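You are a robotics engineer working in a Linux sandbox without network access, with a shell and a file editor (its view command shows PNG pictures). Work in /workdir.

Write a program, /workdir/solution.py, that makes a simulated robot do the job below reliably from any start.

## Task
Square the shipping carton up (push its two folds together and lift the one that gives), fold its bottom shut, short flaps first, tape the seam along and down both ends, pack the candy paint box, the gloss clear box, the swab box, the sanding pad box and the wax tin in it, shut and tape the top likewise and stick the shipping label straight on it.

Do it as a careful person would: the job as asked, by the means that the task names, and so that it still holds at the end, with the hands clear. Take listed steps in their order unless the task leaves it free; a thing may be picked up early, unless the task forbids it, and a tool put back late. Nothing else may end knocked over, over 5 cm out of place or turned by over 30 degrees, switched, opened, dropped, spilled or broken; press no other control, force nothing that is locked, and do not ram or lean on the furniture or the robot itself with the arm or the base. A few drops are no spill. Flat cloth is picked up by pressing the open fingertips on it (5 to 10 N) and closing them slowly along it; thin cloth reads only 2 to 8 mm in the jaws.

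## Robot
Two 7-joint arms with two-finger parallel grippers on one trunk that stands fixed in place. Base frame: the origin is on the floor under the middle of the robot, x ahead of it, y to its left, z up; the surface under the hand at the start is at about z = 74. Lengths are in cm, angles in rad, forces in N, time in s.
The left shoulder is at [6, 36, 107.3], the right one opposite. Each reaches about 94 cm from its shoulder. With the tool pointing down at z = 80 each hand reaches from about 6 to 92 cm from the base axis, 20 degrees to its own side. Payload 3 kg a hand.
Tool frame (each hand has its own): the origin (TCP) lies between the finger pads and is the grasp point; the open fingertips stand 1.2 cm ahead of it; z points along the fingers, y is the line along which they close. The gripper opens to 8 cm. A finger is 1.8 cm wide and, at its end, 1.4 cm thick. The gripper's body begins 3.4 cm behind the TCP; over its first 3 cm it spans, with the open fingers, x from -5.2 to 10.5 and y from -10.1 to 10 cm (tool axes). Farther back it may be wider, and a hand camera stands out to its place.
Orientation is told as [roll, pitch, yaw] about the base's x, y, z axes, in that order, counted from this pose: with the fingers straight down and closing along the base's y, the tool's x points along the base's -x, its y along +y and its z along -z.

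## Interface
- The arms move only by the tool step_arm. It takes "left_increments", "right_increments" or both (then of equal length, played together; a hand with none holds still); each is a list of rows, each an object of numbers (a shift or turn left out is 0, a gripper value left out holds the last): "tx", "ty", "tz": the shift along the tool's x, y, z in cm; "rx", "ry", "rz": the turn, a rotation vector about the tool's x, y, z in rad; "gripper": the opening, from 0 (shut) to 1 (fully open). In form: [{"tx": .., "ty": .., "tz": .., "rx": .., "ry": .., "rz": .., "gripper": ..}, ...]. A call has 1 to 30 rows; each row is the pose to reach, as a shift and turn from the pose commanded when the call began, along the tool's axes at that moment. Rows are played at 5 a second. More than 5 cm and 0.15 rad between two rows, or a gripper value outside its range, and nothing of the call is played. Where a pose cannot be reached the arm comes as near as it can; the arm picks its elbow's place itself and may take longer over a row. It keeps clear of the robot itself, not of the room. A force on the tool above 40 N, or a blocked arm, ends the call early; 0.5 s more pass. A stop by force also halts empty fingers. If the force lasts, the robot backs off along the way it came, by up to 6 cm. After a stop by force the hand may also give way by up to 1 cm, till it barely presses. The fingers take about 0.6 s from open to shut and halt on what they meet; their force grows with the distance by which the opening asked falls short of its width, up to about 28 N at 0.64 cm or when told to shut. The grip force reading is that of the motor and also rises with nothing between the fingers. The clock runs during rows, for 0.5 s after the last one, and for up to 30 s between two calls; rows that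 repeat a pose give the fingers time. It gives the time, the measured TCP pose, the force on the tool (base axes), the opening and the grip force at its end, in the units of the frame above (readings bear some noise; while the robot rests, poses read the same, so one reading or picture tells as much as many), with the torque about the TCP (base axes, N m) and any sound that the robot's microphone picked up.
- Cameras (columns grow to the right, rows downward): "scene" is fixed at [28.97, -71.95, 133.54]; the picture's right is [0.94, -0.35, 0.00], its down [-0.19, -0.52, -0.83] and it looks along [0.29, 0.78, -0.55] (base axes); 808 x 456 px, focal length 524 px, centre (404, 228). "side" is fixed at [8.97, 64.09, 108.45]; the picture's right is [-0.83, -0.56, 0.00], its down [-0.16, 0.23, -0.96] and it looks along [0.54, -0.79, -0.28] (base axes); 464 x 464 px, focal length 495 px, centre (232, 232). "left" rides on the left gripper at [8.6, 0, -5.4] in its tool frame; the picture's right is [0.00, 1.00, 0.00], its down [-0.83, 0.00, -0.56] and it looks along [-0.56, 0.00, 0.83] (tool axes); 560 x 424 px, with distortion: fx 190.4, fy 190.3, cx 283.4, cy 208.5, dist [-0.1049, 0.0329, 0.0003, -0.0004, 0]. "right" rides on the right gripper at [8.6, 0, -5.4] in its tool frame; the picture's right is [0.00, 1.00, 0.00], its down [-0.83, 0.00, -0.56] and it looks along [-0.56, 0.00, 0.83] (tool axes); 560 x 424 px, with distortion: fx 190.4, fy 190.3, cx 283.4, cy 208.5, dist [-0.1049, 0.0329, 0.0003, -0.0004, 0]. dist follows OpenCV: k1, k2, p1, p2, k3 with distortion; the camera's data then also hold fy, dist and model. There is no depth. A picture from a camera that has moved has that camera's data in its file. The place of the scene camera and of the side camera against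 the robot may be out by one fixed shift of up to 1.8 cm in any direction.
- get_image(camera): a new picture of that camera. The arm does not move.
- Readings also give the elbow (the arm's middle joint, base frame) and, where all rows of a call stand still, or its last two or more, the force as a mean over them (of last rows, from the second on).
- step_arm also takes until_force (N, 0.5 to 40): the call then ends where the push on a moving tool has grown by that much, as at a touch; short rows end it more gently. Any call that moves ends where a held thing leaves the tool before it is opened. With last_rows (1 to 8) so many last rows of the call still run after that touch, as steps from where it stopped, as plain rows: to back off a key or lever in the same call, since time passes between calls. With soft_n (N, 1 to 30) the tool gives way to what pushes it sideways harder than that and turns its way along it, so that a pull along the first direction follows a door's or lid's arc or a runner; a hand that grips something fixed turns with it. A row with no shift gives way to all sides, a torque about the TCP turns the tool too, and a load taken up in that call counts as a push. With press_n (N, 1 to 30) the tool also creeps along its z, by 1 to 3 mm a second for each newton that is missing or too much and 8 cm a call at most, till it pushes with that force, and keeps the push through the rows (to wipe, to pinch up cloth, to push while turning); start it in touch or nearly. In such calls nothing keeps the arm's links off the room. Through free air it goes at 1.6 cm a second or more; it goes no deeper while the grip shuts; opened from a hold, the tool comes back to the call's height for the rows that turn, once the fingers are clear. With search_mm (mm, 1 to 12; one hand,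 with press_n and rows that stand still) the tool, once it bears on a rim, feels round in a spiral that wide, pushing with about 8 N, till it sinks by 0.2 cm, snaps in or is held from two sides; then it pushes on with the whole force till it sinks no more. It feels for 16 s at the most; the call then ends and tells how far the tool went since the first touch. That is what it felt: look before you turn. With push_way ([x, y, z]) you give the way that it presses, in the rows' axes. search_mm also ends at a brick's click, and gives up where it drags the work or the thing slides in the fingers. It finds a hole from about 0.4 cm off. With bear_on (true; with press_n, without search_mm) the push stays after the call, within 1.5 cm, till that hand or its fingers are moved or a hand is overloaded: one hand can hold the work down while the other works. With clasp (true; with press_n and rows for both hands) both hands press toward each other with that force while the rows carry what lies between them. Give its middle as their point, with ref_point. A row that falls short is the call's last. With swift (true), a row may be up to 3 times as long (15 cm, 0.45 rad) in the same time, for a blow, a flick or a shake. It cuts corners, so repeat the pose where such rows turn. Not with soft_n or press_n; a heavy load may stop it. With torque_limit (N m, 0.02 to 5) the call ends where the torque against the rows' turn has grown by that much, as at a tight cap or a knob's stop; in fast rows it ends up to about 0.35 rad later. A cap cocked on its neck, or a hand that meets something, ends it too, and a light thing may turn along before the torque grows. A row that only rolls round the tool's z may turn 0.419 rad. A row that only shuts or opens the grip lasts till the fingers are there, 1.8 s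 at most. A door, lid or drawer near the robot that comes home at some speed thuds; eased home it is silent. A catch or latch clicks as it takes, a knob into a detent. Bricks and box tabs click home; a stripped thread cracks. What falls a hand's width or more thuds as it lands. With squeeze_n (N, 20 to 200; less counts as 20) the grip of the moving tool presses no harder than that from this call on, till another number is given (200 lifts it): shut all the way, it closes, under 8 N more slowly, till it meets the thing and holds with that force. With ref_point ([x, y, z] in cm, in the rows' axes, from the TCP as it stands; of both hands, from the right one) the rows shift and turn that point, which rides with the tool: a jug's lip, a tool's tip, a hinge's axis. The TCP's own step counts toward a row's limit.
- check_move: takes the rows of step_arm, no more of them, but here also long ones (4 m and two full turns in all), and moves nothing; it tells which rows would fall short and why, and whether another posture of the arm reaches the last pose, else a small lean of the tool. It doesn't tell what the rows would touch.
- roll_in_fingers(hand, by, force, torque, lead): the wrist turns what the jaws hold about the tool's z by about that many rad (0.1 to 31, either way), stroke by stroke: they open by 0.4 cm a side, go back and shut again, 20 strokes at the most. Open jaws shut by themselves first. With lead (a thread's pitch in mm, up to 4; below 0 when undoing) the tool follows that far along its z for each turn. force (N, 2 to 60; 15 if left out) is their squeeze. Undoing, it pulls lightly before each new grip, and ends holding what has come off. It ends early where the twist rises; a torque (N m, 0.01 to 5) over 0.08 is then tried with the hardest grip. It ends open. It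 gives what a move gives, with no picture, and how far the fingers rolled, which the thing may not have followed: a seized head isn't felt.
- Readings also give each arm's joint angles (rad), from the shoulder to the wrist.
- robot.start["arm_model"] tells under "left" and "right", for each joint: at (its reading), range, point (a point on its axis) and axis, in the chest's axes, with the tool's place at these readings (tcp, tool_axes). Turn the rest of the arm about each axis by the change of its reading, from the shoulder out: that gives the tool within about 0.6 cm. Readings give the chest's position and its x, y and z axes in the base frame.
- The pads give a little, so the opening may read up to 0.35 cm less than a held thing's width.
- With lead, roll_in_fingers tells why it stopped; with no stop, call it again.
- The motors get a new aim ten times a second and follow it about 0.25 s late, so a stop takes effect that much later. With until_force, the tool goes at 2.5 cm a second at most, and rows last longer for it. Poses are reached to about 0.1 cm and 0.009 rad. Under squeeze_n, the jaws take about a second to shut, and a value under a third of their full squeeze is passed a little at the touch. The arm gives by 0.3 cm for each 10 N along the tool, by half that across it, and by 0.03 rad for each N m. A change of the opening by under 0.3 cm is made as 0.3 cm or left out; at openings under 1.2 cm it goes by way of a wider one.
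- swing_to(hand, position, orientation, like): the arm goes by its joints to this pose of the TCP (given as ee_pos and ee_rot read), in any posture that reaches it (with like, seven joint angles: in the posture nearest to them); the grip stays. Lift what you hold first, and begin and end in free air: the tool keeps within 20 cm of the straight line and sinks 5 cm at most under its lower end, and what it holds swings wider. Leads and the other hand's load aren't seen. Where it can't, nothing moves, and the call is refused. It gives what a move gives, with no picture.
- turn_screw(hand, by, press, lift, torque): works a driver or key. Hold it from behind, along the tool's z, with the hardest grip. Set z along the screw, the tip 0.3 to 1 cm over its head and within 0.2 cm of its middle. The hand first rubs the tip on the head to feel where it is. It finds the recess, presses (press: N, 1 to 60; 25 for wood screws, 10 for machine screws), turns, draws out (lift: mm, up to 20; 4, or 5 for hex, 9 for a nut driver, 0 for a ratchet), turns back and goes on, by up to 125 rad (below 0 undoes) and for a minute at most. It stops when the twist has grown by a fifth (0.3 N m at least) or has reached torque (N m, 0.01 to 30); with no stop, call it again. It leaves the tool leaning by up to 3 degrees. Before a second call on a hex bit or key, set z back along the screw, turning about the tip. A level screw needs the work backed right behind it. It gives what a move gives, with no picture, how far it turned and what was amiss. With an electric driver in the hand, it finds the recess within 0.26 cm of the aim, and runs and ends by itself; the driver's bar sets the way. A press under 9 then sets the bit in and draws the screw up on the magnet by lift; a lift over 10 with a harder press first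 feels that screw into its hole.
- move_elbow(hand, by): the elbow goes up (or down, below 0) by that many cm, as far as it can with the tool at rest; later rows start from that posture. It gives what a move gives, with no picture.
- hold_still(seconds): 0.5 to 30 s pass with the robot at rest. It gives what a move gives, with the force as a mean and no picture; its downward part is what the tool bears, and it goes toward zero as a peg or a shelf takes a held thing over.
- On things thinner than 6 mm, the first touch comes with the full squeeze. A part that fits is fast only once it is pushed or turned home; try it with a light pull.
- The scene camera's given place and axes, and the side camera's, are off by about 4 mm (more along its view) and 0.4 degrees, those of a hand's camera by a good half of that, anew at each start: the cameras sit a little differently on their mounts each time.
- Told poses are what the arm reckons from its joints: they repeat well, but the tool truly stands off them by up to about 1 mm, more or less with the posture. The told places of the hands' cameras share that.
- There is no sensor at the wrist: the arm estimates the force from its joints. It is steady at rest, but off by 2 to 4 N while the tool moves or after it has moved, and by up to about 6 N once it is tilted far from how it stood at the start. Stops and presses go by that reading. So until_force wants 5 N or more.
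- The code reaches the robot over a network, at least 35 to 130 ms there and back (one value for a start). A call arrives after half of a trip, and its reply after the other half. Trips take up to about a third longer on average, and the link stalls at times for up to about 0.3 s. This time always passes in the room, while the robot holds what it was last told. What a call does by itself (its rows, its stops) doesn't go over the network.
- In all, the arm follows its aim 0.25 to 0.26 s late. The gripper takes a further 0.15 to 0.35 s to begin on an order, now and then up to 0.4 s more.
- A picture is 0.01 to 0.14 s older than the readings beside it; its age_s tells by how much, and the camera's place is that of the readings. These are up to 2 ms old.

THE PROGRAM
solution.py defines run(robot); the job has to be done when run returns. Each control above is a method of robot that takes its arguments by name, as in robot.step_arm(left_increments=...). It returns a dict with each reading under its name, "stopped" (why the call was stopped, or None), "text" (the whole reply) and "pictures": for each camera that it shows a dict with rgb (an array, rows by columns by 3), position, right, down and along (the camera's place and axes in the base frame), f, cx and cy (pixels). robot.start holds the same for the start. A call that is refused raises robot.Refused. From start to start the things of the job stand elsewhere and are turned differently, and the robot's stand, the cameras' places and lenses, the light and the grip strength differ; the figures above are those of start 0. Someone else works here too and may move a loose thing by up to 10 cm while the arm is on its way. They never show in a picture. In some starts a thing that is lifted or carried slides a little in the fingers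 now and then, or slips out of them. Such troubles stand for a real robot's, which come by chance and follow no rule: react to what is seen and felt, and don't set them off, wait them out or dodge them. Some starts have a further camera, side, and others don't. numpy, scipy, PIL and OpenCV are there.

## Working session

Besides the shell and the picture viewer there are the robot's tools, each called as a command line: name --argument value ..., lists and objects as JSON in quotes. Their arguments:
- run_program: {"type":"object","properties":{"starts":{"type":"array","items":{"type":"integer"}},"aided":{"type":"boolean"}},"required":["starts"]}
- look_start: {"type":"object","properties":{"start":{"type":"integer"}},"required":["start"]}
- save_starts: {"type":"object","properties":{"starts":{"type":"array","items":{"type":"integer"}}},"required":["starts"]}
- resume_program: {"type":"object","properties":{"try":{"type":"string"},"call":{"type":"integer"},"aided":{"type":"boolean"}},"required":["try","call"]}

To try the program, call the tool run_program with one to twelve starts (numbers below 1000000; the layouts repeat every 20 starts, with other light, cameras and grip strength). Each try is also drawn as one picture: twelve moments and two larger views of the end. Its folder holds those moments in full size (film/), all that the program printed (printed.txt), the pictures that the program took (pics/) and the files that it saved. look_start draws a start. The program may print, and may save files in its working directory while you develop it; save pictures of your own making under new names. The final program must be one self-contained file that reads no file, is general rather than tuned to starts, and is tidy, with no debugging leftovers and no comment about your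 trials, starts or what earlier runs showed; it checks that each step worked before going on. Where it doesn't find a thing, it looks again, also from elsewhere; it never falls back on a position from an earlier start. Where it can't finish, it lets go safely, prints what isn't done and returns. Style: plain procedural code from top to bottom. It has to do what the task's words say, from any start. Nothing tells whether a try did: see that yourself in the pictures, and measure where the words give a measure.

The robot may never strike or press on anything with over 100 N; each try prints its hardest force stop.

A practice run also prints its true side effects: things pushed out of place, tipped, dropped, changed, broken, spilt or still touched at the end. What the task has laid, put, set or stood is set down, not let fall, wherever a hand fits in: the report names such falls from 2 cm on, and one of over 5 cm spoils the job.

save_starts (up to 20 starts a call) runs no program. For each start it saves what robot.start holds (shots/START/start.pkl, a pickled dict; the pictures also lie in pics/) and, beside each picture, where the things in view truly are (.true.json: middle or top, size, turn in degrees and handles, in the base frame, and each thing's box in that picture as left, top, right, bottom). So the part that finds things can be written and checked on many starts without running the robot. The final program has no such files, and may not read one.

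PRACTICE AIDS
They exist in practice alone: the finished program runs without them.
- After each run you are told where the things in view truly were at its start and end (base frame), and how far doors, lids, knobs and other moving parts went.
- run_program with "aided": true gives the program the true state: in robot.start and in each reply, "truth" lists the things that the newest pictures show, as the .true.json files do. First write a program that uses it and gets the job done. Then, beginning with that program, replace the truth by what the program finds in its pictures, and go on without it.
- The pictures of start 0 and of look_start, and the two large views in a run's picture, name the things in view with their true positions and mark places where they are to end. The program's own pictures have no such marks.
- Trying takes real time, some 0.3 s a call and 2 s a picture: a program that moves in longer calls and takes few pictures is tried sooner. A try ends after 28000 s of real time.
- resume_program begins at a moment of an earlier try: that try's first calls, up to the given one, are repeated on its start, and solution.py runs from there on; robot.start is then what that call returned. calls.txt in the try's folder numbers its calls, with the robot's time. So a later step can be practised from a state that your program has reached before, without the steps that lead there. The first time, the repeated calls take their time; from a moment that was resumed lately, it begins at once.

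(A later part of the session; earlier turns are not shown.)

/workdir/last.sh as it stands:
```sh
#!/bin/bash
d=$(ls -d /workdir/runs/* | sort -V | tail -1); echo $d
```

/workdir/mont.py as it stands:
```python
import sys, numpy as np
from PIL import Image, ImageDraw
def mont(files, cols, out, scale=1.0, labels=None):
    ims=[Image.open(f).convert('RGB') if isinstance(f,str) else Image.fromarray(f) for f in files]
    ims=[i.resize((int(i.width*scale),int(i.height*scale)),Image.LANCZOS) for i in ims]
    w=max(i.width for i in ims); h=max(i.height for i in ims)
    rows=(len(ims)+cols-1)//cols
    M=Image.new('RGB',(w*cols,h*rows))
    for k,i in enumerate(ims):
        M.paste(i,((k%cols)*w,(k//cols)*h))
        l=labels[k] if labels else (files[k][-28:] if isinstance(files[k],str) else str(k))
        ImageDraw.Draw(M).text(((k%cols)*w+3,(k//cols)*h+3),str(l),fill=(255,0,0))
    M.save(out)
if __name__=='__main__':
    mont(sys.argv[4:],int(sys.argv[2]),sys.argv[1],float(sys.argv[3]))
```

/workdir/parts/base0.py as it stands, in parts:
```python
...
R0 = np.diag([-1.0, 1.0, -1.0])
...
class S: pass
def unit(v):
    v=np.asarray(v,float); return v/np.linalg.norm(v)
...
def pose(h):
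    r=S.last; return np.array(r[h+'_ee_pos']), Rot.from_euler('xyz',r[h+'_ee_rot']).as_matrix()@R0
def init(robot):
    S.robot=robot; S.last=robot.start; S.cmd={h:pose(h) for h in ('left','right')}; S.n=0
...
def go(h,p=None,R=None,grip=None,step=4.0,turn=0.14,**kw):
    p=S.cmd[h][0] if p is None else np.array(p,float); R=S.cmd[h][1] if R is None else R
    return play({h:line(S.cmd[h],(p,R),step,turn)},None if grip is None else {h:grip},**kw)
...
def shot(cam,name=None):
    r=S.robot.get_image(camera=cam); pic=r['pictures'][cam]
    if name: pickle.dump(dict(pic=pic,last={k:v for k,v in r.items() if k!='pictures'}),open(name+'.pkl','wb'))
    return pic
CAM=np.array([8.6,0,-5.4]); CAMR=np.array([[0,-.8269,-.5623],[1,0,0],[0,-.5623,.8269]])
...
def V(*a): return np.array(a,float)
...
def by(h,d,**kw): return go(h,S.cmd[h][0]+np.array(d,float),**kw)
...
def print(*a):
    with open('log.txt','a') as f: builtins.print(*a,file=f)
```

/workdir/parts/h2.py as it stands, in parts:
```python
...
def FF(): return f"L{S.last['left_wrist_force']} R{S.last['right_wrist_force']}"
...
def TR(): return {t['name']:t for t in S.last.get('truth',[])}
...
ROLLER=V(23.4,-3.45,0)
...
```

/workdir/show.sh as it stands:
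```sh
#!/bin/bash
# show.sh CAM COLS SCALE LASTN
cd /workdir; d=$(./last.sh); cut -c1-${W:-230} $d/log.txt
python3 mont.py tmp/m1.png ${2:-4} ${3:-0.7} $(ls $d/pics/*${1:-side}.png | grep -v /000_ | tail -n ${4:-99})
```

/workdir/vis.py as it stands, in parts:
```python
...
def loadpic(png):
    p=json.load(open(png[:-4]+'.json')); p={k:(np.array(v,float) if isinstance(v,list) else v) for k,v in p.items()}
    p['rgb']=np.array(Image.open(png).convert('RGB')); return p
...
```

resume_program --try "019_start15" --call 178 --aided true

```text
start 15: the program ran to its end; ended at 380 s after 32 calls; force stops 0; side effects: pk carton front bottom is still touched; pk gun is still touched; picture: runs/021_start15/film.png
truly, at the start (base frame, cm): shipping carton middle [48.1, -6.5, 74.2], turned -90.0 degrees; candy paint box middle [40.6, 25.0, 76.7], turned 0.0 degrees; shipping carton inside top [43.6, -6.5, 82.8], turned -90.0 degrees; gloss clear box middle [56.6, 25.0, 76.7], turned 0.0 degrees; swab box middle [39.1, 15.0, 75.9], turned 0.0 degrees; sanding pad box middle [50.4, 15.0, 76.3], turned 0.0 degrees; wax tin middle [60.8, 15.0, 76.1], turned -90.0 degrees; shipping label middle [69.0, -28.0, 81.5], turned -90.0 degrees; shipping carton back top flap middle [57.5, -23.5, 75.2], turned to 0.0 degrees (shut 90.0, open 0.0); shipping carton right top flap middle [57.1, -27.0, 74.5], turned to -0.0 degrees (shut 90.0, open 0.0); shipping carton back wall middle [48.1, -23.5, 75.2], turned to 178.0 degrees (shut 90.0, open 0.0); shipping carton right wall middle [48.1, -27.0, 74.5], turned to 2.0 degrees (shut 90.0, open 0.0); label feeder middle [71.6, -28.0, 77.7], turned -90.0 degrees; shipping carton back bottom flap middle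 [38.7, -23.5, 75.2], turned to 0.0 degrees (shut 90.0, open 0.0); red tape gun middle [50.6, -46.0, 76.9], turned 5.0 degrees; shipping carton right bottom flap middle [39.1, -27.0, 74.5], turned to -0.0 degrees (shut 90.0, open 0.0)
truly, at the end (base frame, cm): shipping carton middle [38.1, -14.2, 87.6], turned -91.0 degrees; candy paint box middle [40.6, 25.0, 76.7], turned 0.0 degrees; shipping carton inside top [46.8, -14.3, 92.1], turned -91.0 degrees; gloss clear box middle [56.6, 25.0, 76.7], turned 0.0 degrees; swab box middle [39.1, 15.0, 75.9], turned 0.0 degrees; sanding pad box middle [50.6, 20.2, 76.3], turned -8.0 degrees; wax tin middle [60.8, 15.0, 76.1], turned -90.0 degrees; shipping label middle [69.0, -28.0, 81.5], turned -90.0 degrees; shipping carton left bottom flap middle [47.0, -6.1, 92.3], turned to 90.0 degrees (shut 90.0, open 0.0); shipping carton left wall middle [46.9, -1.8, 87.6], turned to 92.1 degrees (shut 90.0, open 0.0); shipping carton back bottom flap middle [51.1, -13.7, 92.7], turned to 90.3 degrees (shut 90.0, open 0.0); shipping carton front bottom flap middle [42.4, -14.3, 92.7], turned to 89.5 degrees (shut 90.0, open 0.0); shipping carton back wall middle [55.5, -13.8, 87.6], turned to 87.9 degrees (shut 90.0, open 0.0); red tape gun middle [48.0, -21.0, 108.6], turned -38.0 degrees; shipping carton left top flap middle [46.9, -1.8, 78.6], turned to -0.0 degrees (shut 90.0, open 0.0); shipping carton right bottom flap middle [46.5, -21.9, 92.3], turned to 90.0 degrees (shut 90.0, open 0.0)
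truly, parts that move: shipping carton back top flap turns from 90 (shut) to 0 (open) degrees: 0 at the start, 0 to 1.1 on the way, 1.1 at the end; shipping carton right top flap turns from 90 (shut) to 0 (open) degrees: -0 at the start, -0 to -0 on the way, -0 at the end; shipping carton back wall turns from 90 (shut) to 0 (open) degrees: 178 at the start, 87.9 to 178 on the way, 87.9 at the end; shipping carton right wall turns from 90 (shut) to 0 (open) degrees: 2 at the start, 2 to 89.7 on the way, 89.7 at the end; shipping carton back bottom flap turns from 90 (shut) to 0 (open) degrees: 0 at the start, 0 to 90.3 on the way, 90.3 at the end; shipping carton right bottom flap turns from 90 (shut) to 0 (open) degrees: -0 at the start, -0 to 90 on the way, 90 at the end; shipping carton left bottom flap turns from 90 (shut) to 0 (open) degrees: 87.3 at the start, 87.3 to 90 on the way, 90 at the end; shipping carton left wall turns from 90 (shut) to 0 (open) degrees: 89.7 at the start, 89.7 to 92.1 on the way, 92.1 at the end
```

```bash
cd /workdir; ./show.sh side 5 0.55 5
```

```text
6 [38.1, -14.3, 87.6] -91.0 47.6 47.7 L[-2.1, -0.1, 2.3] R[1.3, -1.3, -3.4]
3 [38.1, -14.3, 87.6] -91.0 63.7 63.8 L[-2.3, -0.5, 7.4] R[0.7, -1.4, -3.3]
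1 [38.1, -14.3, 87.6] -91.0 79.7 79.9 L[-0.5, -1.5, 9.5] R[0.0, -1.5, -3.6]
0.5 [38.2, -14.3, 87.6] -91.0 83.9 83.8 L[-1.7, -0.1, 10.6] R[-0.1, -1.6, -3.4]
0.2 [38.1, -14.3, 87.6] -91.0 86.6 86.3 L[-0.4, 0.2, 10.4] R[-0.1, -1.5, -3.4]
 t 354.5 stop None 
   l [46.94, -4.44, 94.6] F[-2.1, 1.7, 10.2] T[0.11, 0.18, 0.25] w5.56 q[0.424, 0.18, 0.333, 2.283, 0.532, 0.469, -1.286] 
   r [46.57, -50.54, 120.11] F[0.9, -1.5, -3.1] T[-0.11, 0.29, 0.34] w2.19 q[0.782, -1.234, -0.976, 2.426, -0.517, 1.056, -2.868]
[38.2, -14.3, 87.6] -91.0 87.5 87.3 L[-2.1, 1.5, 10.0] R[1.7, -0.3, -1.9] [9.2, 1.8, -0.9]
 t 355.9 stop None 
   l [46.94, -4.44, 94.6] F[-2.1, 1.5, 10.0] T[0.05, 0.18, 0.19] w5.56 q[0.424, 0.18, 0.333, 2.281, 0.532, 0.469, -1.286] 
   r [46.52, -51.47, 104.27] F[1.7, -0.3, -1.9] T[-0.52, 0.34, 0.37] w2.19 q[0.763, -1.346, -1.408, 2.608, -0.6, 0.819, -3.014]
-14 [38.1, -14.3, 87.6] -91.0 87.5 87.3 L[-1.6, 0.7, 9.1] R[0.3, -1.5, -4.1] [9.3, 1.8, -1.0]
-13.6 [38.1, -14.3, 87.6] -91.0 87.5 87.3 L[-1.6, 0.7, 9.0] R[0.1, -1.1, -4.3] [9.3, 1.8, -0.9]
-13.2 [38.1, -14.3, 87.6] -91.0 87.5 87.3 L[-1.7, 0.5, 8.9] R[0.2, -1.5, -4.1] [9.3, 1.9, -0.9]
-12.8 [38.1, -14.3, 87.6] -91.0 87.5 87.3 L[-1.5, 1.0, 8.8] R[0.0, -4.9, -4.3] [9.3, 2.0, -1.0]
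-12.9 -3 45 [38.1, -14.3, 87.6] -91.0 87.6 87.4 L[-1.4, 0.4, 8.7] R[1.8, -2.3, -5.2] [9.3, 2.1, -1.0]
-13 -1 45 [38.2, -14.3, 87.6] -91.0 87.6 87.4 L[-1.6, 1.3, 9.2] R[0.5, -3.2, -4.4] [9.2, 2.1, -1.0]
-13 0 40 [38.1, -14.3, 87.7] -91.0 87.6 87.4 L[-1.4, 0.6, 8.6] R[1.2, -2.6, -5.4] [9.3, 2.1, -1.0]
-12.8 0.6 35 [38.1, -14.3, 87.6] -91.0 87.7 87.5 L[-1.9, 0.2, 8.2] R[1.8, -2.9, -3.4] [9.2, 2.0, -1.0]
-12.2 1.0 25 [38.1, -14.3, 87.6] -91.0 87.7 87.6 L[-1.2, 0.3, 7.0] R[1.7, -2.4, -3.4] [9.3, 2.1, -1.0]
-10 1.1 10 [38.1, -14.3, 87.6] -91.0 88.0 88.0 L[-2.0, 1.1, 7.4] R[-1.1, -7.0, -0.3] [9.1, 2.8, -1.0]
-7 1.1 0 [38.1, -14.2, 87.6] -91.0 88.3 88.4 L[-1.5, 0.9, 6.8] R[1.2, -6.0, -1.0] [8.9, 3.7, -1.1]
-3 1.1 -5 [38.1, -14.2, 87.6] -91.0 89.5 90.3 L[-1.2, -0.4, 4.7] R[0.6, -3.9, 2.9] [9.4, 1.6, -1.3]
['candy paint box', 'gloss clear box', 'swab box', 'sanding pad box', 'wax tin', 'shipping label', 'red tape gun']
ripper_force: 0.1
left_joint angles: [0.422, 0.183, 0.335, 2.281, 0.532, 0.471, -1.288]
left_elbow: [17.1, 28.01, 136.89]
right_ee_pos: [46.79, -18.48, 120.91]
right_ee_rot: [0.08, 0.501, -3.108]
right_wrist_force: [0.6, -3.9, 2.9]
right_ft_torque: [0.23, 0.07, 0.06]
right_gripper_width: 2.19
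right_gripper_force: 27.3
right_joint angles: [0.922, -0.641, -0.335, 2.412, -0.634, 1.031, -2.295]
right_elbow: [0.5, -47.68, 137.29]
right joints allow a turn about the tool's z of: [5.585, -1.571]
chest position: [0.0, -0.01, 107.3]
chest axes: [[1.0, 0.0, 0.0001], [0.0, 1.0, 0.0], [-0.0001, 0.0, 1.0]]
```

View /workdir/tmp/m1.png

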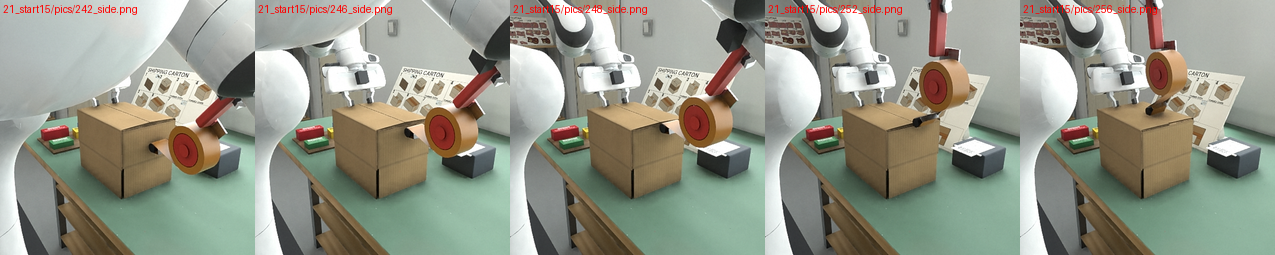

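```bash
cd /workdir; d=$(./last.sh); ls $d/pics | tail -8; ./py - <<'EOF'
from vis import *
d='runs/021_start15/pics/'
ims=[]
for n in ('246','252','256'):
    im=loadpic(d+n+'_side.png')['rgb']; ims.append(cv2.resize(im[130:330,190:390],None,fx=2,fy=2,interpolation=cv2.INTER_CUBIC))
mont(ims,3,'tmp/m1.png')
EOF
```

```text
256_side.json
256_side.png
257_right.json
257_right.png
258_scene.json
258_scene.png
259_left.json
259_left.png
```

View /workdir/tmp/m1.png

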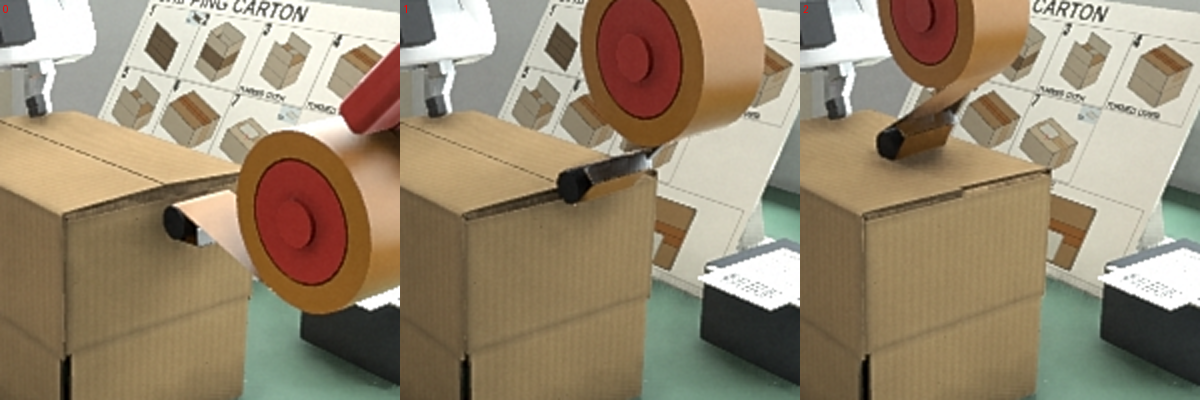

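```bash
cd /workdir; d=$(./last.sh); python3 mont.py tmp/m1.png 3 0.75 $d/pics/257_right.png $d/pics/259_left.png $d/pics/258_scene.png
```

```text
(no output)
```

View /workdir/tmp/m1.png

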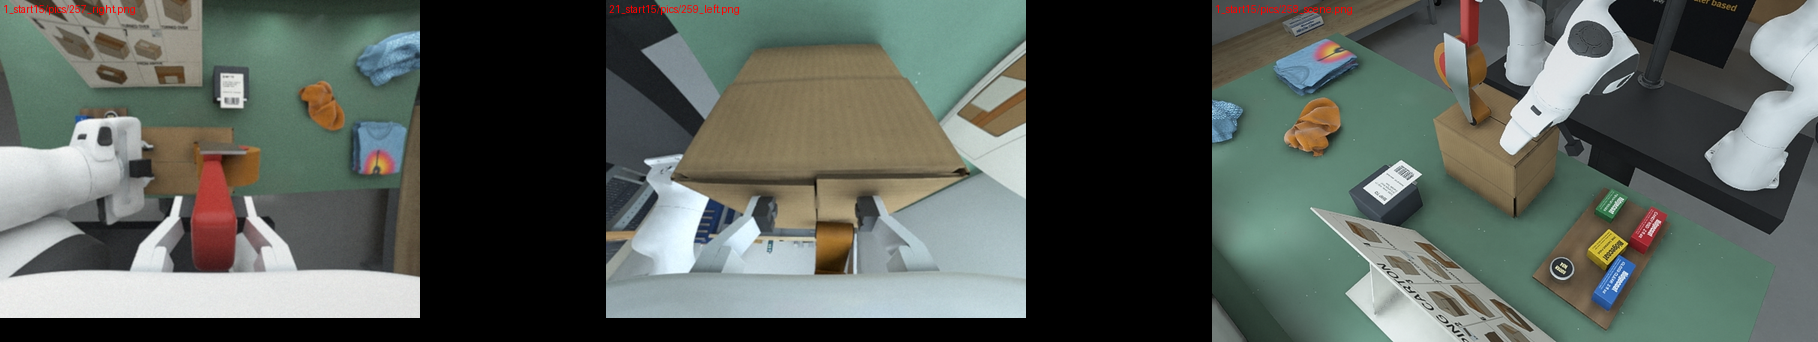

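```bash
cd /workdir; tail -1 runs/021_start15/calls.txt; cat >> parts/h2.py <<'EOF'
def ang():
    T=TR(); c=T.get('shipping carton',{}); return f"{c.get('centre')} {c.get('yaw')} "+' '.join(str(T.get('shipping carton '+n+' bottom flap',{}).get('now')) for n in ('front','back'))+' '+FF()
def measure_gun(sx=-1):
    """gun frame in the tool frame, from the truth"""
    g=TR()['red tape gun']; p,R=pose('right'); h=R.T@(np.array(g['handles'][0])-p); d=R.T@(np.array(g['centre'])-p)-h
    u=unit(V(d[0],0,d[2])); v=V(0,-sx,0); S.G=np.column_stack([u,v,np.cross(u,v)]); h[1]=0; S.h=h
    return f"beta {np.degrees(np.arctan2(u[2],u[0]*sx)):.1f} grip {np.round(-S.G.T@h,2)} dv {d@v:.2f}"
def gun_pose(P,t,a):
    a=np.radians(a); u=t*np.sin(a)-Z*np.cos(a); v=-t*np.cos(a)-Z*np.sin(a); R=np.column_stack([u,v,np.cross(u,v)])@S.G.T
    return P-R@(S.h+S.G@ROLLER),R
def slip():
    g=TR().get('red tape gun')
    if not g: return '?'
    p,R=pose('right')
    return str(np.round(S.G.T@(R.T@(np.array(g['centre'])-p)-S.h)-V(9.38,1.69,0),1).tolist())
def odd():
    return [l for l in S.last['text'].split('\n') if not any(l.startswith(k) for k in ('time_s','left_','right_','chest','left joints','right joints'))]
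EOF
cat > parts/t3.py <<'EOF'
def run(robot):
    init(robot); shot('scene'); C=V(46.8,-14.2,92.9); l=Y
    by('right',(0,-3,4)); shot('scene'); print(measure_gun())
    def G(s,z,a): return gun_pose(C+l*s+Z*z,l,a)
    for a,s0 in ((20,-10),(-10,-10),(-35,-11)):
        go('right',*G(s0,3,a)); print(measure_gun()); go('right',*G(s0,2,a)); f0=S.last['right_wrist_force'][2]
        z=1.5
        for k in range(12):
            go('right',*G(s0,z,a),step=.3); f=S.last['right_wrist_force'][2]-f0
            if f>(14 if a==-10 else 8): break
            z-=.15
        print(a,round(z,2),round(f,1),ang(),slip(),odd())
        go('right',*G(s0+3,z,a),step=.4); print('  rolled',ang(),slip(),odd()); shot('side')
        go('right',*G(s0+3,4,a),step=.6); print('  lifted',ang(),slip(),odd()); shot('side')
EOF
cat parts/base0.py parts/sq.py parts/h2.py parts/t3.py > solution.py
cat > crop.sh <<'EOF'
#!/bin/bash
# crop.sh CAM LASTN x0 y0 x1 y1 zoom cols
cd /workdir; d=$(./last.sh); cut -c1-${W:-230} $d/log.txt
./py - $d "$@" <<'PY'
import sys; from vis import *
d,cam,n,x0,y0,x1,y1,z,c=sys.argv[1:]; fs=sorted(glob.glob(f'{d}/pics/*_{cam}.png'),key=lambda f:int(f.split('/')[-1].split('_')[0]))[-int(n):]
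mont([cv2.resize(np.array(Image.open(f).convert('RGB'))[int(y0):int(y1),int(x0):int(x1)],None,fx=float(z),fy=float(z),interpolation=cv2.INTER_CUBIC) for f in fs],int(c),'tmp/m1.png',labels=[f.split('/')[-1][:-4] for f in fs])
PY
EOF
chmod +x crop.sh
```

```text
210 379.7 s get_image
```

resume_program --try "021_start15" --call 210 --aided true

```text
start 15: the program ran to its end; ended at 421 s after 46 calls; force stops 0; side effects: pk carton back bottom is still touched; pk carton front bottom is still touched; pk gun is still touched; picture: runs/022_start15/film.png
truly, at the start (base frame, cm): shipping carton middle [48.1, -6.5, 74.2], turned -90.0 degrees; candy paint box middle [40.6, 25.0, 76.7], turned 0.0 degrees; shipping carton inside top [43.6, -6.5, 82.8], turned -90.0 degrees; gloss clear box middle [56.6, 25.0, 76.7], turned 0.0 degrees; swab box middle [39.1, 15.0, 75.9], turned 0.0 degrees; sanding pad box middle [50.4, 15.0, 76.3], turned 0.0 degrees; wax tin middle [60.8, 15.0, 76.1], turned -90.0 degrees; shipping label middle [69.0, -28.0, 81.5], turned -90.0 degrees; shipping carton back top flap middle [57.5, -23.5, 75.2], turned to 0.0 degrees (shut 90.0, open 0.0); shipping carton right top flap middle [57.1, -27.0, 74.5], turned to -0.0 degrees (shut 90.0, open 0.0); shipping carton back wall middle [48.1, -23.5, 75.2], turned to 178.0 degrees (shut 90.0, open 0.0); shipping carton right wall middle [48.1, -27.0, 74.5], turned to 2.0 degrees (shut 90.0, open 0.0); label feeder middle [71.6, -28.0, 77.7], turned -90.0 degrees; shipping carton back bottom flap middle [38.7, -23.5, 75.2], turned to 0.0 degrees (shut 90.0, open 0.0); red tape gun middle [50.6, -46.0, 76.9], turned 5.0 degrees; shipping carton right bottom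 flap middle [39.1, -27.0, 74.5], turned to -0.0 degrees (shut 90.0, open 0.0)
truly, at the end (base frame, cm): shipping carton middle [38.1, -14.3, 87.6], turned -91.0 degrees; candy paint box middle [40.6, 25.0, 76.7], turned 0.0 degrees; shipping carton inside top [46.7, -14.4, 92.1], turned -91.0 degrees; gloss clear box middle [56.6, 25.0, 76.7], turned 0.0 degrees; swab box middle [39.1, 15.0, 75.9], turned 0.0 degrees; sanding pad box middle [50.6, 20.2, 76.3], turned -8.0 degrees; wax tin middle [60.8, 15.0, 76.1], turned -90.0 degrees; shipping label middle [69.0, -28.0, 81.5], turned -90.0 degrees; shipping carton left bottom flap middle [47.0, -6.2, 92.3], turned to 90.0 degrees (shut 90.0, open 0.0); shipping carton left wall middle [46.9, -1.9, 87.6], turned to 92.1 degrees (shut 90.0, open 0.0); shipping carton back bottom flap middle [51.1, -13.8, 92.7], turned to 90.2 degrees (shut 90.0, open 0.0); shipping carton front bottom flap middle [42.4, -14.4, 92.7], turned to 90.2 degrees (shut 90.0, open 0.0); shipping carton back wall middle [55.4, -13.8, 87.6], turned to 87.9 degrees (shut 90.0, open 0.0); red tape gun middle [46.9, -18.6, 111.1], turned -90.0 degrees; shipping carton left top flap middle [46.9, -1.9, 78.7], turned to -0.0 degrees (shut 90.0, open 0.0); shipping carton right bottom flap middle [46.5, -21.9, 92.3], turned to 90.0 degrees (shut 90.0, open 0.0)
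truly, parts that move: shipping carton back top flap turns from 90 (shut) to 0 (open) degrees: 0 at the start, 0 to 1.1 on the way, 0.8 at the end; shipping carton right top flap turns from 90 (shut) to 0 (open) degrees: -0 at the start, -0 to -0 on the way, -0 at the end; shipping carton back wall turns from 90 (shut) to 0 (open) degrees: 178 at the start, 87.9 to 178 on the way, 87.9 at the end; shipping carton right wall turns from 90 (shut) to 0 (open) degrees: 2 at the start, 2 to 89.7 on the way, 89.7 at the end; shipping carton back bottom flap turns from 90 (shut) to 0 (open) degrees: 0 at the start, 0 to 90.3 on the way, 90.2 at the end; shipping carton right bottom flap turns from 90 (shut) to 0 (open) degrees: -0 at the start, -0 to 90 on the way, 90 at the end; shipping carton left bottom flap turns from 90 (shut) to 0 (open) degrees: 87.3 at the start, 87.3 to 90 on the way, 90 at the end; shipping carton left wall turns from 90 (shut) to 0 (open) degrees: 89.7 at the start, 89.7 to 92.1 on the way, 92.1 at the end
```

```bash
cd /workdir; ./crop.sh side 6 190 120 390 270 1.8 3
```

```text
beta 66.4 grip [-3.19  0.    0.12] dv 1.70
beta 66.2 grip [-3.26  0.    0.14] dv 1.76
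!! ['heard: rip']
20 0.75 8.1 [38.1, -14.3, 87.6] -91.0 90.0 90.0 L[-1.6, -0.1, 3.8] R[0.4, -2.0, 4.4] [-0.1, -0.1, 0.0] []
!! ['heard: rip']
  rolled [38.1, -14.3, 87.6] -91.0 90.0 90.0 L[-1.8, 0.0, 3.6] R[1.6, -3.0, 4.7] [-0.1, -0.1, -0.0] ['heard: rip']
  lifted [38.1, -14.3, 87.6] -91.0 90.0 90.0 L[-2.2, 0.2, 4.2] R[1.0, -0.2, -5.6] [-0.1, 0.0, 0.0] []
beta 66.0 grip [-3.19  0.    0.16] dv 1.73
!! ['heard: rip']
-10 0.6 15.6 [38.1, -14.3, 87.6] -91.0 90.3 90.3 L[-0.9, -0.5, 2.8] R[1.0, -0.7, 13.1] [-0.0, -0.0, -0.0] []
!! ['heard: rip']
  rolled [38.1, -14.3, 87.6] -91.0 90.3 90.3 L[-1.3, -0.9, 3.1] R[1.7, -4.4, 11.5] [-0.2, 0.5, 0.1] ['heard: rip']
!! ['heard: rip']
  lifted [38.1, -14.3, 87.6] -91.0 90.3 90.3 L[-1.6, -0.1, 3.2] R[0.9, -2.1, -4.7] [-0.1, 0.0, 0.1] ['heard: rip']
beta 65.9 grip [-3.15  0.    0.13] dv 1.65
-35 -0.3 1.5 [38.1, -14.3, 87.6] -91.0 90.2 90.2 L[-2.1, -0.6, 3.6] R[1.7, -0.1, -0.1] [-0.0, 0.0, -0.0] []
!! ['right hand out of reach, approached as far as the arm can: row 1 (row 1: the arm would meet the other arm; short by 0.3 cm and 0.0 rad)']
STOP None
  rolled [38.1, -14.3, 87.6] -91.0 90.2 90.2 L[-2.1, -0.6, 3.7] R[1.7, -0.2, -0.1] [-0.0, 0.0, -0.0] ['right hand out of reach, approached as far as the arm can: row 1 (row 1: the arm would meet the other arm; short by 0.3 cm and 
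!! ['right hand out of reach, approached as far as the arm can: row 8 (row 8: the arm would meet the other arm; short by 0.4 cm and 0.0 rad)']
STOP None
  lifted [38.1, -14.3, 87.6] -91.0 90.2 90.2 L[-2.1, -0.5, 3.8] R[1.8, -2.1, -3.8] [-0.1, -0.0, -0.1] ['right hand out of reach, approached as far as the arm can: row 8 (row 8: the arm would meet the other arm; short by 0.4 cm and
```

View /workdir/tmp/m1.png

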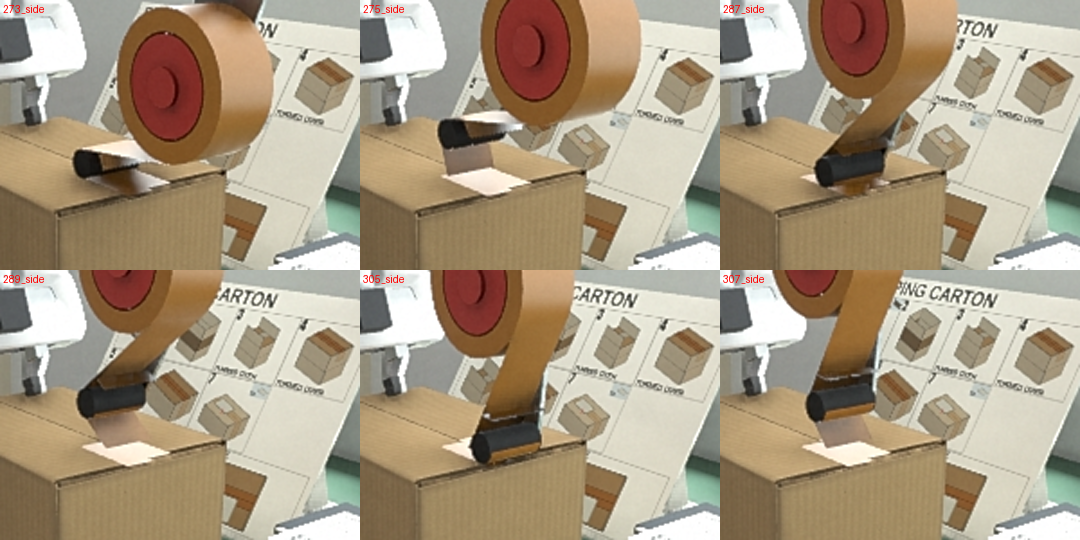

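```bash
cd /workdir; sed -n '179,194p' runs/021_start15/calls.txt | tr '\n' ';'; cat > parts/t3.py <<'EOF'
def run(robot):
    init(robot); shot('scene'); C=V(46.8,-14.3,92.9); l=Y
    print(measure_gun())
    def G(s,z,a): return gun_pose(C+l*s+Z*z,l,a)
    go('right',*G(-15,-3.5,40)); print(measure_gun()); go('right',*G(-14.2,-3.5,40))
    for s in np.arange(-13.8,-11.9,-.2*-1):
        go('right',*G(s,-3.5,40),step=.3); print(round(s,1),ang(),slip())
        if 'rip' in S.last['text']: break
    shot('side'); s-=0
    for s_,z,a in ((s,-2.5,40),(s,-1.5,40),(-14,-.5,35),(-14,1.0,30),(-13,1.8,20),(-11.6,1.6,10),(-11.4,.8,10),(-8,.8,0),(-4,.8,0),(0,.8,0)):
        go('right',*G(s_,z,a),step=.6,turn=.06); print(s_,z,a,ang(),slip())
        if z==1.8 or s_==0: shot('side')
    by('left',(0,0,1.5),step=.5); print('left up',ang()); by('left',(0,3,8)); print('left off',ang()); shot('side'); go('left',V(50,40,115),R0)
    for s_,z,a in ((4,.8,-5),(8,.8,-10),(11.6,.8,-20),(13,1.0,-25),(14.5,0,-35),(14.8,-3,-40),(14.8,-6,-40),(14.4,-6.2,-30),(14.2,-6.4,-20),(14.2,-6.8,-15),(15,-8,-15)):
        go('right',*G(s_,z,a),step=.6,turn=.06); print(s_,z,a,ang(),slip())
        if s_>11.5: shot('scene')
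    by('right',(0,5,3)); shot('scene'); print(ang())
EOF
cat parts/base0.py parts/sq.py parts/h2.py parts/t3.py > solution.py
```

```text
179 339.2 s get_image;180 342.2 s step_arm;181 344.4 s step_arm;182 345.6 s step_arm;183 346.6 s step_arm;184 347.3 s step_arm;185 348.1 s step_arm;186 349.4 s step_arm;187 354.5 s step_arm;188 355.9 s step_arm;189 355.9 s get_image;190 357.7 s step_arm;191 358.7 s step_arm;192 359.7 s step_arm;193 360.7 s step_arm;194 360.7 s get_image;
```

```bash
cd /workdir; ls; cat parts/base0.py; echo ------; cat parts/sq.py
```

```text
crop.sh
kin.py
last.sh
mont.py
parts
pics
py
runs
shots
show.sh
solution.py
start0
tmp
vis.py
import numpy as np, cv2, time, pickle
from scipy.spatial.transform import Rotation as Rot

R0 = np.diag([-1.0, 1.0, -1.0])
X, Y, Z = np.eye(3)
class S: pass
def unit(v):
    v=np.asarray(v,float); return v/np.linalg.norm(v)
def rot(axis,deg): return Rot.from_rotvec(unit(axis)*np.radians(deg)).as_matrix()
def axes(z,x):
    z=unit(z); x=np.asarray(x,float); x=unit(x-z*(x@z)); return np.column_stack([x,np.cross(z,x),z])
def rpy(R): return list(map(float,Rot.from_matrix(R@R0.T).as_euler('xyz')))
def pose(h):
    r=S.last; return np.array(r[h+'_ee_pos']), Rot.from_euler('xyz',r[h+'_ee_rot']).as_matrix()@R0
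def init(robot):
    S.robot=robot; S.last=robot.start; S.cmd={h:pose(h) for h in ('left','right')}; S.n=0
def note(tag=''):
    r=S.last
    print(tag,'t',r['time_s'],'stop',r['stopped'],*[f"\n   {h[0]} {r[h+'_ee_pos']} F{r[h+'_wrist_force']} T{r[h+'_ft_torque']} w{r[h+'_gripper_width']} q{r[h+'_joint angles']}" for h in ('left','right')])
def line(a,b,step,turn):
    (p,R),(q,Q)=a,b
    w=Rot.from_matrix(R.T@Q).as_rotvec()
    n=max(1,int(np.ceil(max(np.linalg.norm(q-p)/step,np.linalg.norm(w)/turn))))
    return [(p+(q-p)*k/n,R@Rot.from_rotvec(w*k/n).as_matrix()) for k in range(1,n+1)]
def play(paths,grip=None,**kw):
    n=max(len(p) for p in paths.values())
    paths={h:list(p)+[p[-1]]*(n-len(p)) for h,p in paths.items()}
    lead={h:line(S.cmd[h],p[0],4.5,.14) for h,p in paths.items()}; m=max(map(len,lead.values()))
    paths={h:lead[h]+[p[0]]*(m-len(lead[h]))+p[1:] for h,p in paths.items()}; n+=m-1
    for i in range(0,n,30):
        args={}
        for h,path in paths.items():
            p,R=S.cmd[h]; rows=[]
            for q,Q in path[i:i+30]:
                t=R.T@(q-p); w=Rot.from_matrix(R.T@Q).as_rotvec()
                row=dict(zip(('tx','ty','tz','rx','ry','rz'),map(float,[*t,*w])))
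                if grip and h in grip: row['gripper']=float(grip[h])
                rows.append(row)
            args[h+'_increments']=rows
        S.last=S.robot.step_arm(**args,**kw)
        for h in paths: S.cmd[h]=paths[h][i:i+30][-1]
        odd=[l for l in S.last['text'].split('\n') if any(w in l.lower() for w in ('out of reach','sound','heard','left the','slip'))]
        if odd: print('!!',odd)
        if S.last['stopped'] or 'out of reach' in S.last['text']:
            print('STOP',S.last['stopped'])
            for h in paths: S.cmd[h]=pose(h)
            return False
    return True
def go(h,p=None,R=None,grip=None,step=4.0,turn=0.14,**kw):
    p=S.cmd[h][0] if p is None else np.array(p,float); R=S.cmd[h][1] if R is None else R
    return play({h:line(S.cmd[h],(p,R),step,turn)},None if grip is None else {h:grip},**kw)
def swing(h,p,R,like=None):
    kw={} if like is None else dict(like=list(map(float,like)))
    S.last=S.robot.swing_to(hand=h,position=list(map(float,p)),orientation=rpy(R),**kw); S.cmd[h]=pose(h)
def shot(cam,name=None):
    r=S.robot.get_image(camera=cam); pic=r['pictures'][cam]
    if name: pickle.dump(dict(pic=pic,last={k:v for k,v in r.items() if k!='pictures'}),open(name+'.pkl','wb'))
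    return pic
CAM=np.array([8.6,0,-5.4]); CAMR=np.array([[0,-.8269,-.5623],[1,0,0],[0,-.5623,.8269]])
def look_pose(eye,at,up):
    a=unit(np.array(at,float)-eye); d=-np.array(up,float); d=unit(d-a*(d@a))
    C=np.column_stack([np.cross(d,a),d,a]); R=C@CAMR.T
    R=Rot.from_matrix(R).as_matrix()
    return np.array(eye,float)-R@CAM,R
def truth(tag='',full=False):
    T={t['name']:t for t in S.last.get('truth',[])}
    c=T.get('shipping carton',{})
    print(tag,'| t',S.last['time_s'],'carton',c.get('centre'),'yaw',c.get('yaw'),'tilt',c.get('tilt'),{n[16:].replace(' flap','').replace('bottom','B').replace('top','T'):t['now'] for n,t in T.items() if 'now' in t})
    if full:
        for n,t in T.items(): print('    ',t)
    return T
def brief(tag=''):
    r=S.last
    print(tag,'t',r['time_s'],r['stopped'] or '',*[f"{h[0]} {np.round(r[h+'_ee_pos'],1).tolist()} F{r[h+'_wrist_force']} w{r[h+'_gripper_width']}" for h in ('left','right')], [l for l in r['text'].split('\n') if 'sound' in l.lower() or 'heard' in l.lower()] or '')
def both(l,r,grip=None,step=4.0,turn=0.14,**kw):
    a=line(S.cmd['left'],l,step,turn); b=line(S.cmd['right'],r,step,turn)
    n=max(len(a),len(b))
    def ln(a,b):
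        (p,R),(q,Q)=a,b; w=Rot.from_matrix(R.T@Q).as_rotvec()
        return [(p+(np.array(q)-p)*k/n,R@Rot.from_rotvec(w*k/n).as_matrix()) for k in range(1,n+1)]
    return play({'left':ln(S.cmd['left'],l),'right':ln(S.cmd['right'],r)},grip,**kw)
def V(*a): return np.array(a,float)
def wall():
    T={t['name']:t for t in S.last.get('truth',[])}; c=T.get('shipping carton',{})
    w=[t['now'] if 'back' not in n else round(180-t['now'],1) for n,t in T.items() if n.endswith('wall')]
    r=S.last
    return f"th {w[:1]} c {c.get('centre')} tilt {c.get('tilt')} L {r['left_ee_pos'][1:]} {r['left_wrist_force'][1:]} R {r['right_ee_pos'][1:]} {r['right_wrist_force'][1:]}"
def by(h,d,**kw): return go(h,S.cmd[h][0]+np.array(d,float),**kw)
import builtins
def print(*a):
    with open('log.txt','a') as f: builtins.print(*a,file=f)
------
def hand2d(face, n, w, ang, flip):
    """face: point on wall (s,h); n outward normal; w along wall; ang: pointing direction (deg) in (s,h)"""
    d=V(np.cos(np.radians(ang)),np.sin(np.radians(ang))); side=V(-d[1],d[0])
    k=np.sign(side@-n) or 1.0            # edge nearest the wall
    edge=face+w*np.sign(k*side@w)*0.9 if abs(side@w)>1e-6 else face
    tcp=edge-k*side*0.9-d*1.2
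    return tcp,d,side*flip
def hold(th,a,b,al,ar,squeeze=0.0):
    t=np.radians(th); w=V(np.cos(t),np.sin(t)); n=V(-w[1],w[0])
    L=hand2d(a*w+(.35-squeeze)*n,n,w,al,-1); Rr=hand2d(V(24,0)+(17-b)*w-(.35-squeeze)*n,-n,w,ar,-1)
    return L,Rr
def world(H,O,Q):
    """Q columns: s, h, tube axis"""
    return [(O+Q[:,:2]@p,axes(Q[:,:2]@d,Q[:,:2]@x)) for p,d,x in H]
def pair(P,**kw): return play({'left':[p[0] for p in P],'right':[p[1] for p in P]},**kw)
def square(x0,yl0):
    RL=axes(-Z,Y); RR=axes(-Z,Y)
    both((V(x0,yl0+2,90),RL),(V(x0,yl0-43,90),RR),{'left':.55,'right':.55})
    both((V(x0,yl0+1.8,75.4),RL),(V(x0,yl0-42.7,75.4),RR),step=1.5)
    shot('side')
    both((V(x0,yl0+.6,75.4),RL),(V(x0,yl0-41.6,75.4),RR),step=.3)
    for i in range(12):
        F=(S.last['left_wrist_force'][1]-S.last['right_wrist_force'][1])/2
        if F>27: break
        d=min(.4,(29-F)*.025)
        both((S.cmd['left'][0]-Y*d,RL),(S.cmd['right'][0]+Y*d,RR))
    print(F,wall(),S.cmd['left'][0],S.cmd['right'][0])
    f0=(42.8-(S.cmd['left'][0][1]-S.cmd['right'][0][1]))/2
    def poses(a,first=True):
        t=np.radians(a)
        f=np.interp(a,[2,6,20,40],[f0,f0,.3,.1])
        yl=yl0-np.interp(a,[10,50],[0,7.5]) if first else yl0-7.5
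        tilt=np.interp(a,[38,100],[0,42]); st,ct=np.sin(np.radians(tilt)),np.cos(np.radians(tilt)); lean=np.arcsin(max(2.2*st,11.4*st-4.6*ct+.8)/24)
        Q=np.column_stack([-Y*np.cos(lean)-Z*np.sin(lean),Z*np.cos(lean)-Y*np.sin(lean),X])
        O=V(x0,yl,74.35+24*np.sin(lean))
        R=rot(X,-tilt)@RL
        tip=O+Q@V(-.35*np.sin(t)*(1-tilt/42),-.15,0)
        pl=tip-R@V(-.9,0,1.2)-Y*f
        pr=O+Q@V(24+17*np.cos(t)+.35*np.sin(t),17*np.sin(t)-.35*np.cos(t),0)+V(0,-.9+f,.8)
        return (pl,R),(pr,RR)
    for a0,a1,n in [(2,10,8),(10,50,14),(50,100,14)]:
        pair([poses(b) for b in np.linspace(a0,a1,n+1)[1:]]); print(a1,wall())
    pair([poses(b,False) for b in np.linspace(100,50,15)[1:]]); print('back',wall())
    O=V(x0,yl0-7.5,74.35); Q=np.column_stack([-Y,Z,X])
    L,_=world(hold(50,5.5,0,-80,0),O,Q)
    by('left',[0,1,0],step=1); by('left',[0,0,5],step=2); print('free',wall())
    go('left',L[0]+V(0,1,1),L[1],step=2); go('left',L[0],L[1],step=.5); print('regrip',wall())
    P=[]
    for k in np.linspace(0,1,16)[1:]:
        th=50+40*k; t=np.radians(th)
        L,_=world(hold(th,5.5+k,0,-80+42*k,0,.05),O,Q)
        pr=O+Q@V(24+17*np.cos(t)+.35*np.sin(t),17*np.sin(t)-.35*np.cos(t),0)+V(0,-.8,.8-1.0*k)
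        P.append((L,(pr,RR)))
    pair(P); print('90',wall()); shot('side')
    pair([world(hold(90,6.5,.5+3*k,-38,-90-55*k,.05),O,Q) for k in np.linspace(0,1,13)[1:]]); print('slid',wall()); shot('side')
    return O,Q
def stand(O,Q,goal):
    a,b=6.5,3.5
    def slope(th):
        t=np.radians(th); e=17-a-b; return np.degrees(np.arctan2(e*np.sin(t),24+e*np.cos(t)))
    def mid(th):
        t=np.radians(th); return V(12,0,0)+(a+17-b)/2*V(np.cos(t),np.sin(t),0)
    g=slope(90); M0=O+Q@mid(90); M1=V(goal[0],goal[1],95)
    P=[]
    for k in np.linspace(0,1,16)[1:]:
        Qk=rot(X,g*k)@Q; M=M0+(M1-M0)*k
        P.append(world(hold(90,a,b,-38+(g+38)*k,-145+(-180+g+145)*k,.05),M-Qk@mid(90),Qk))
    pair(P); print('up',wall()); shot('side')
    def at(th,turn,M):
        g=slope(th); Qk=rot(Y,turn)@rot(X,g)@Q
        return world(hold(th,a,b,g,-180+g,.05),M-Qk@mid(th),Qk)
    pair([at(90,90*k,M1) for k in np.linspace(0,1,16)[1:]]); print('turned',wall())
    M2=V(goal[0],goal[1],74+13.65+.7)
    pair([at(90,90,M1+(M2-M1)*k) for k in np.linspace(0,1,7)[1:]]); print('low',wall()); shot('side'); truth()
    return at,M2
```

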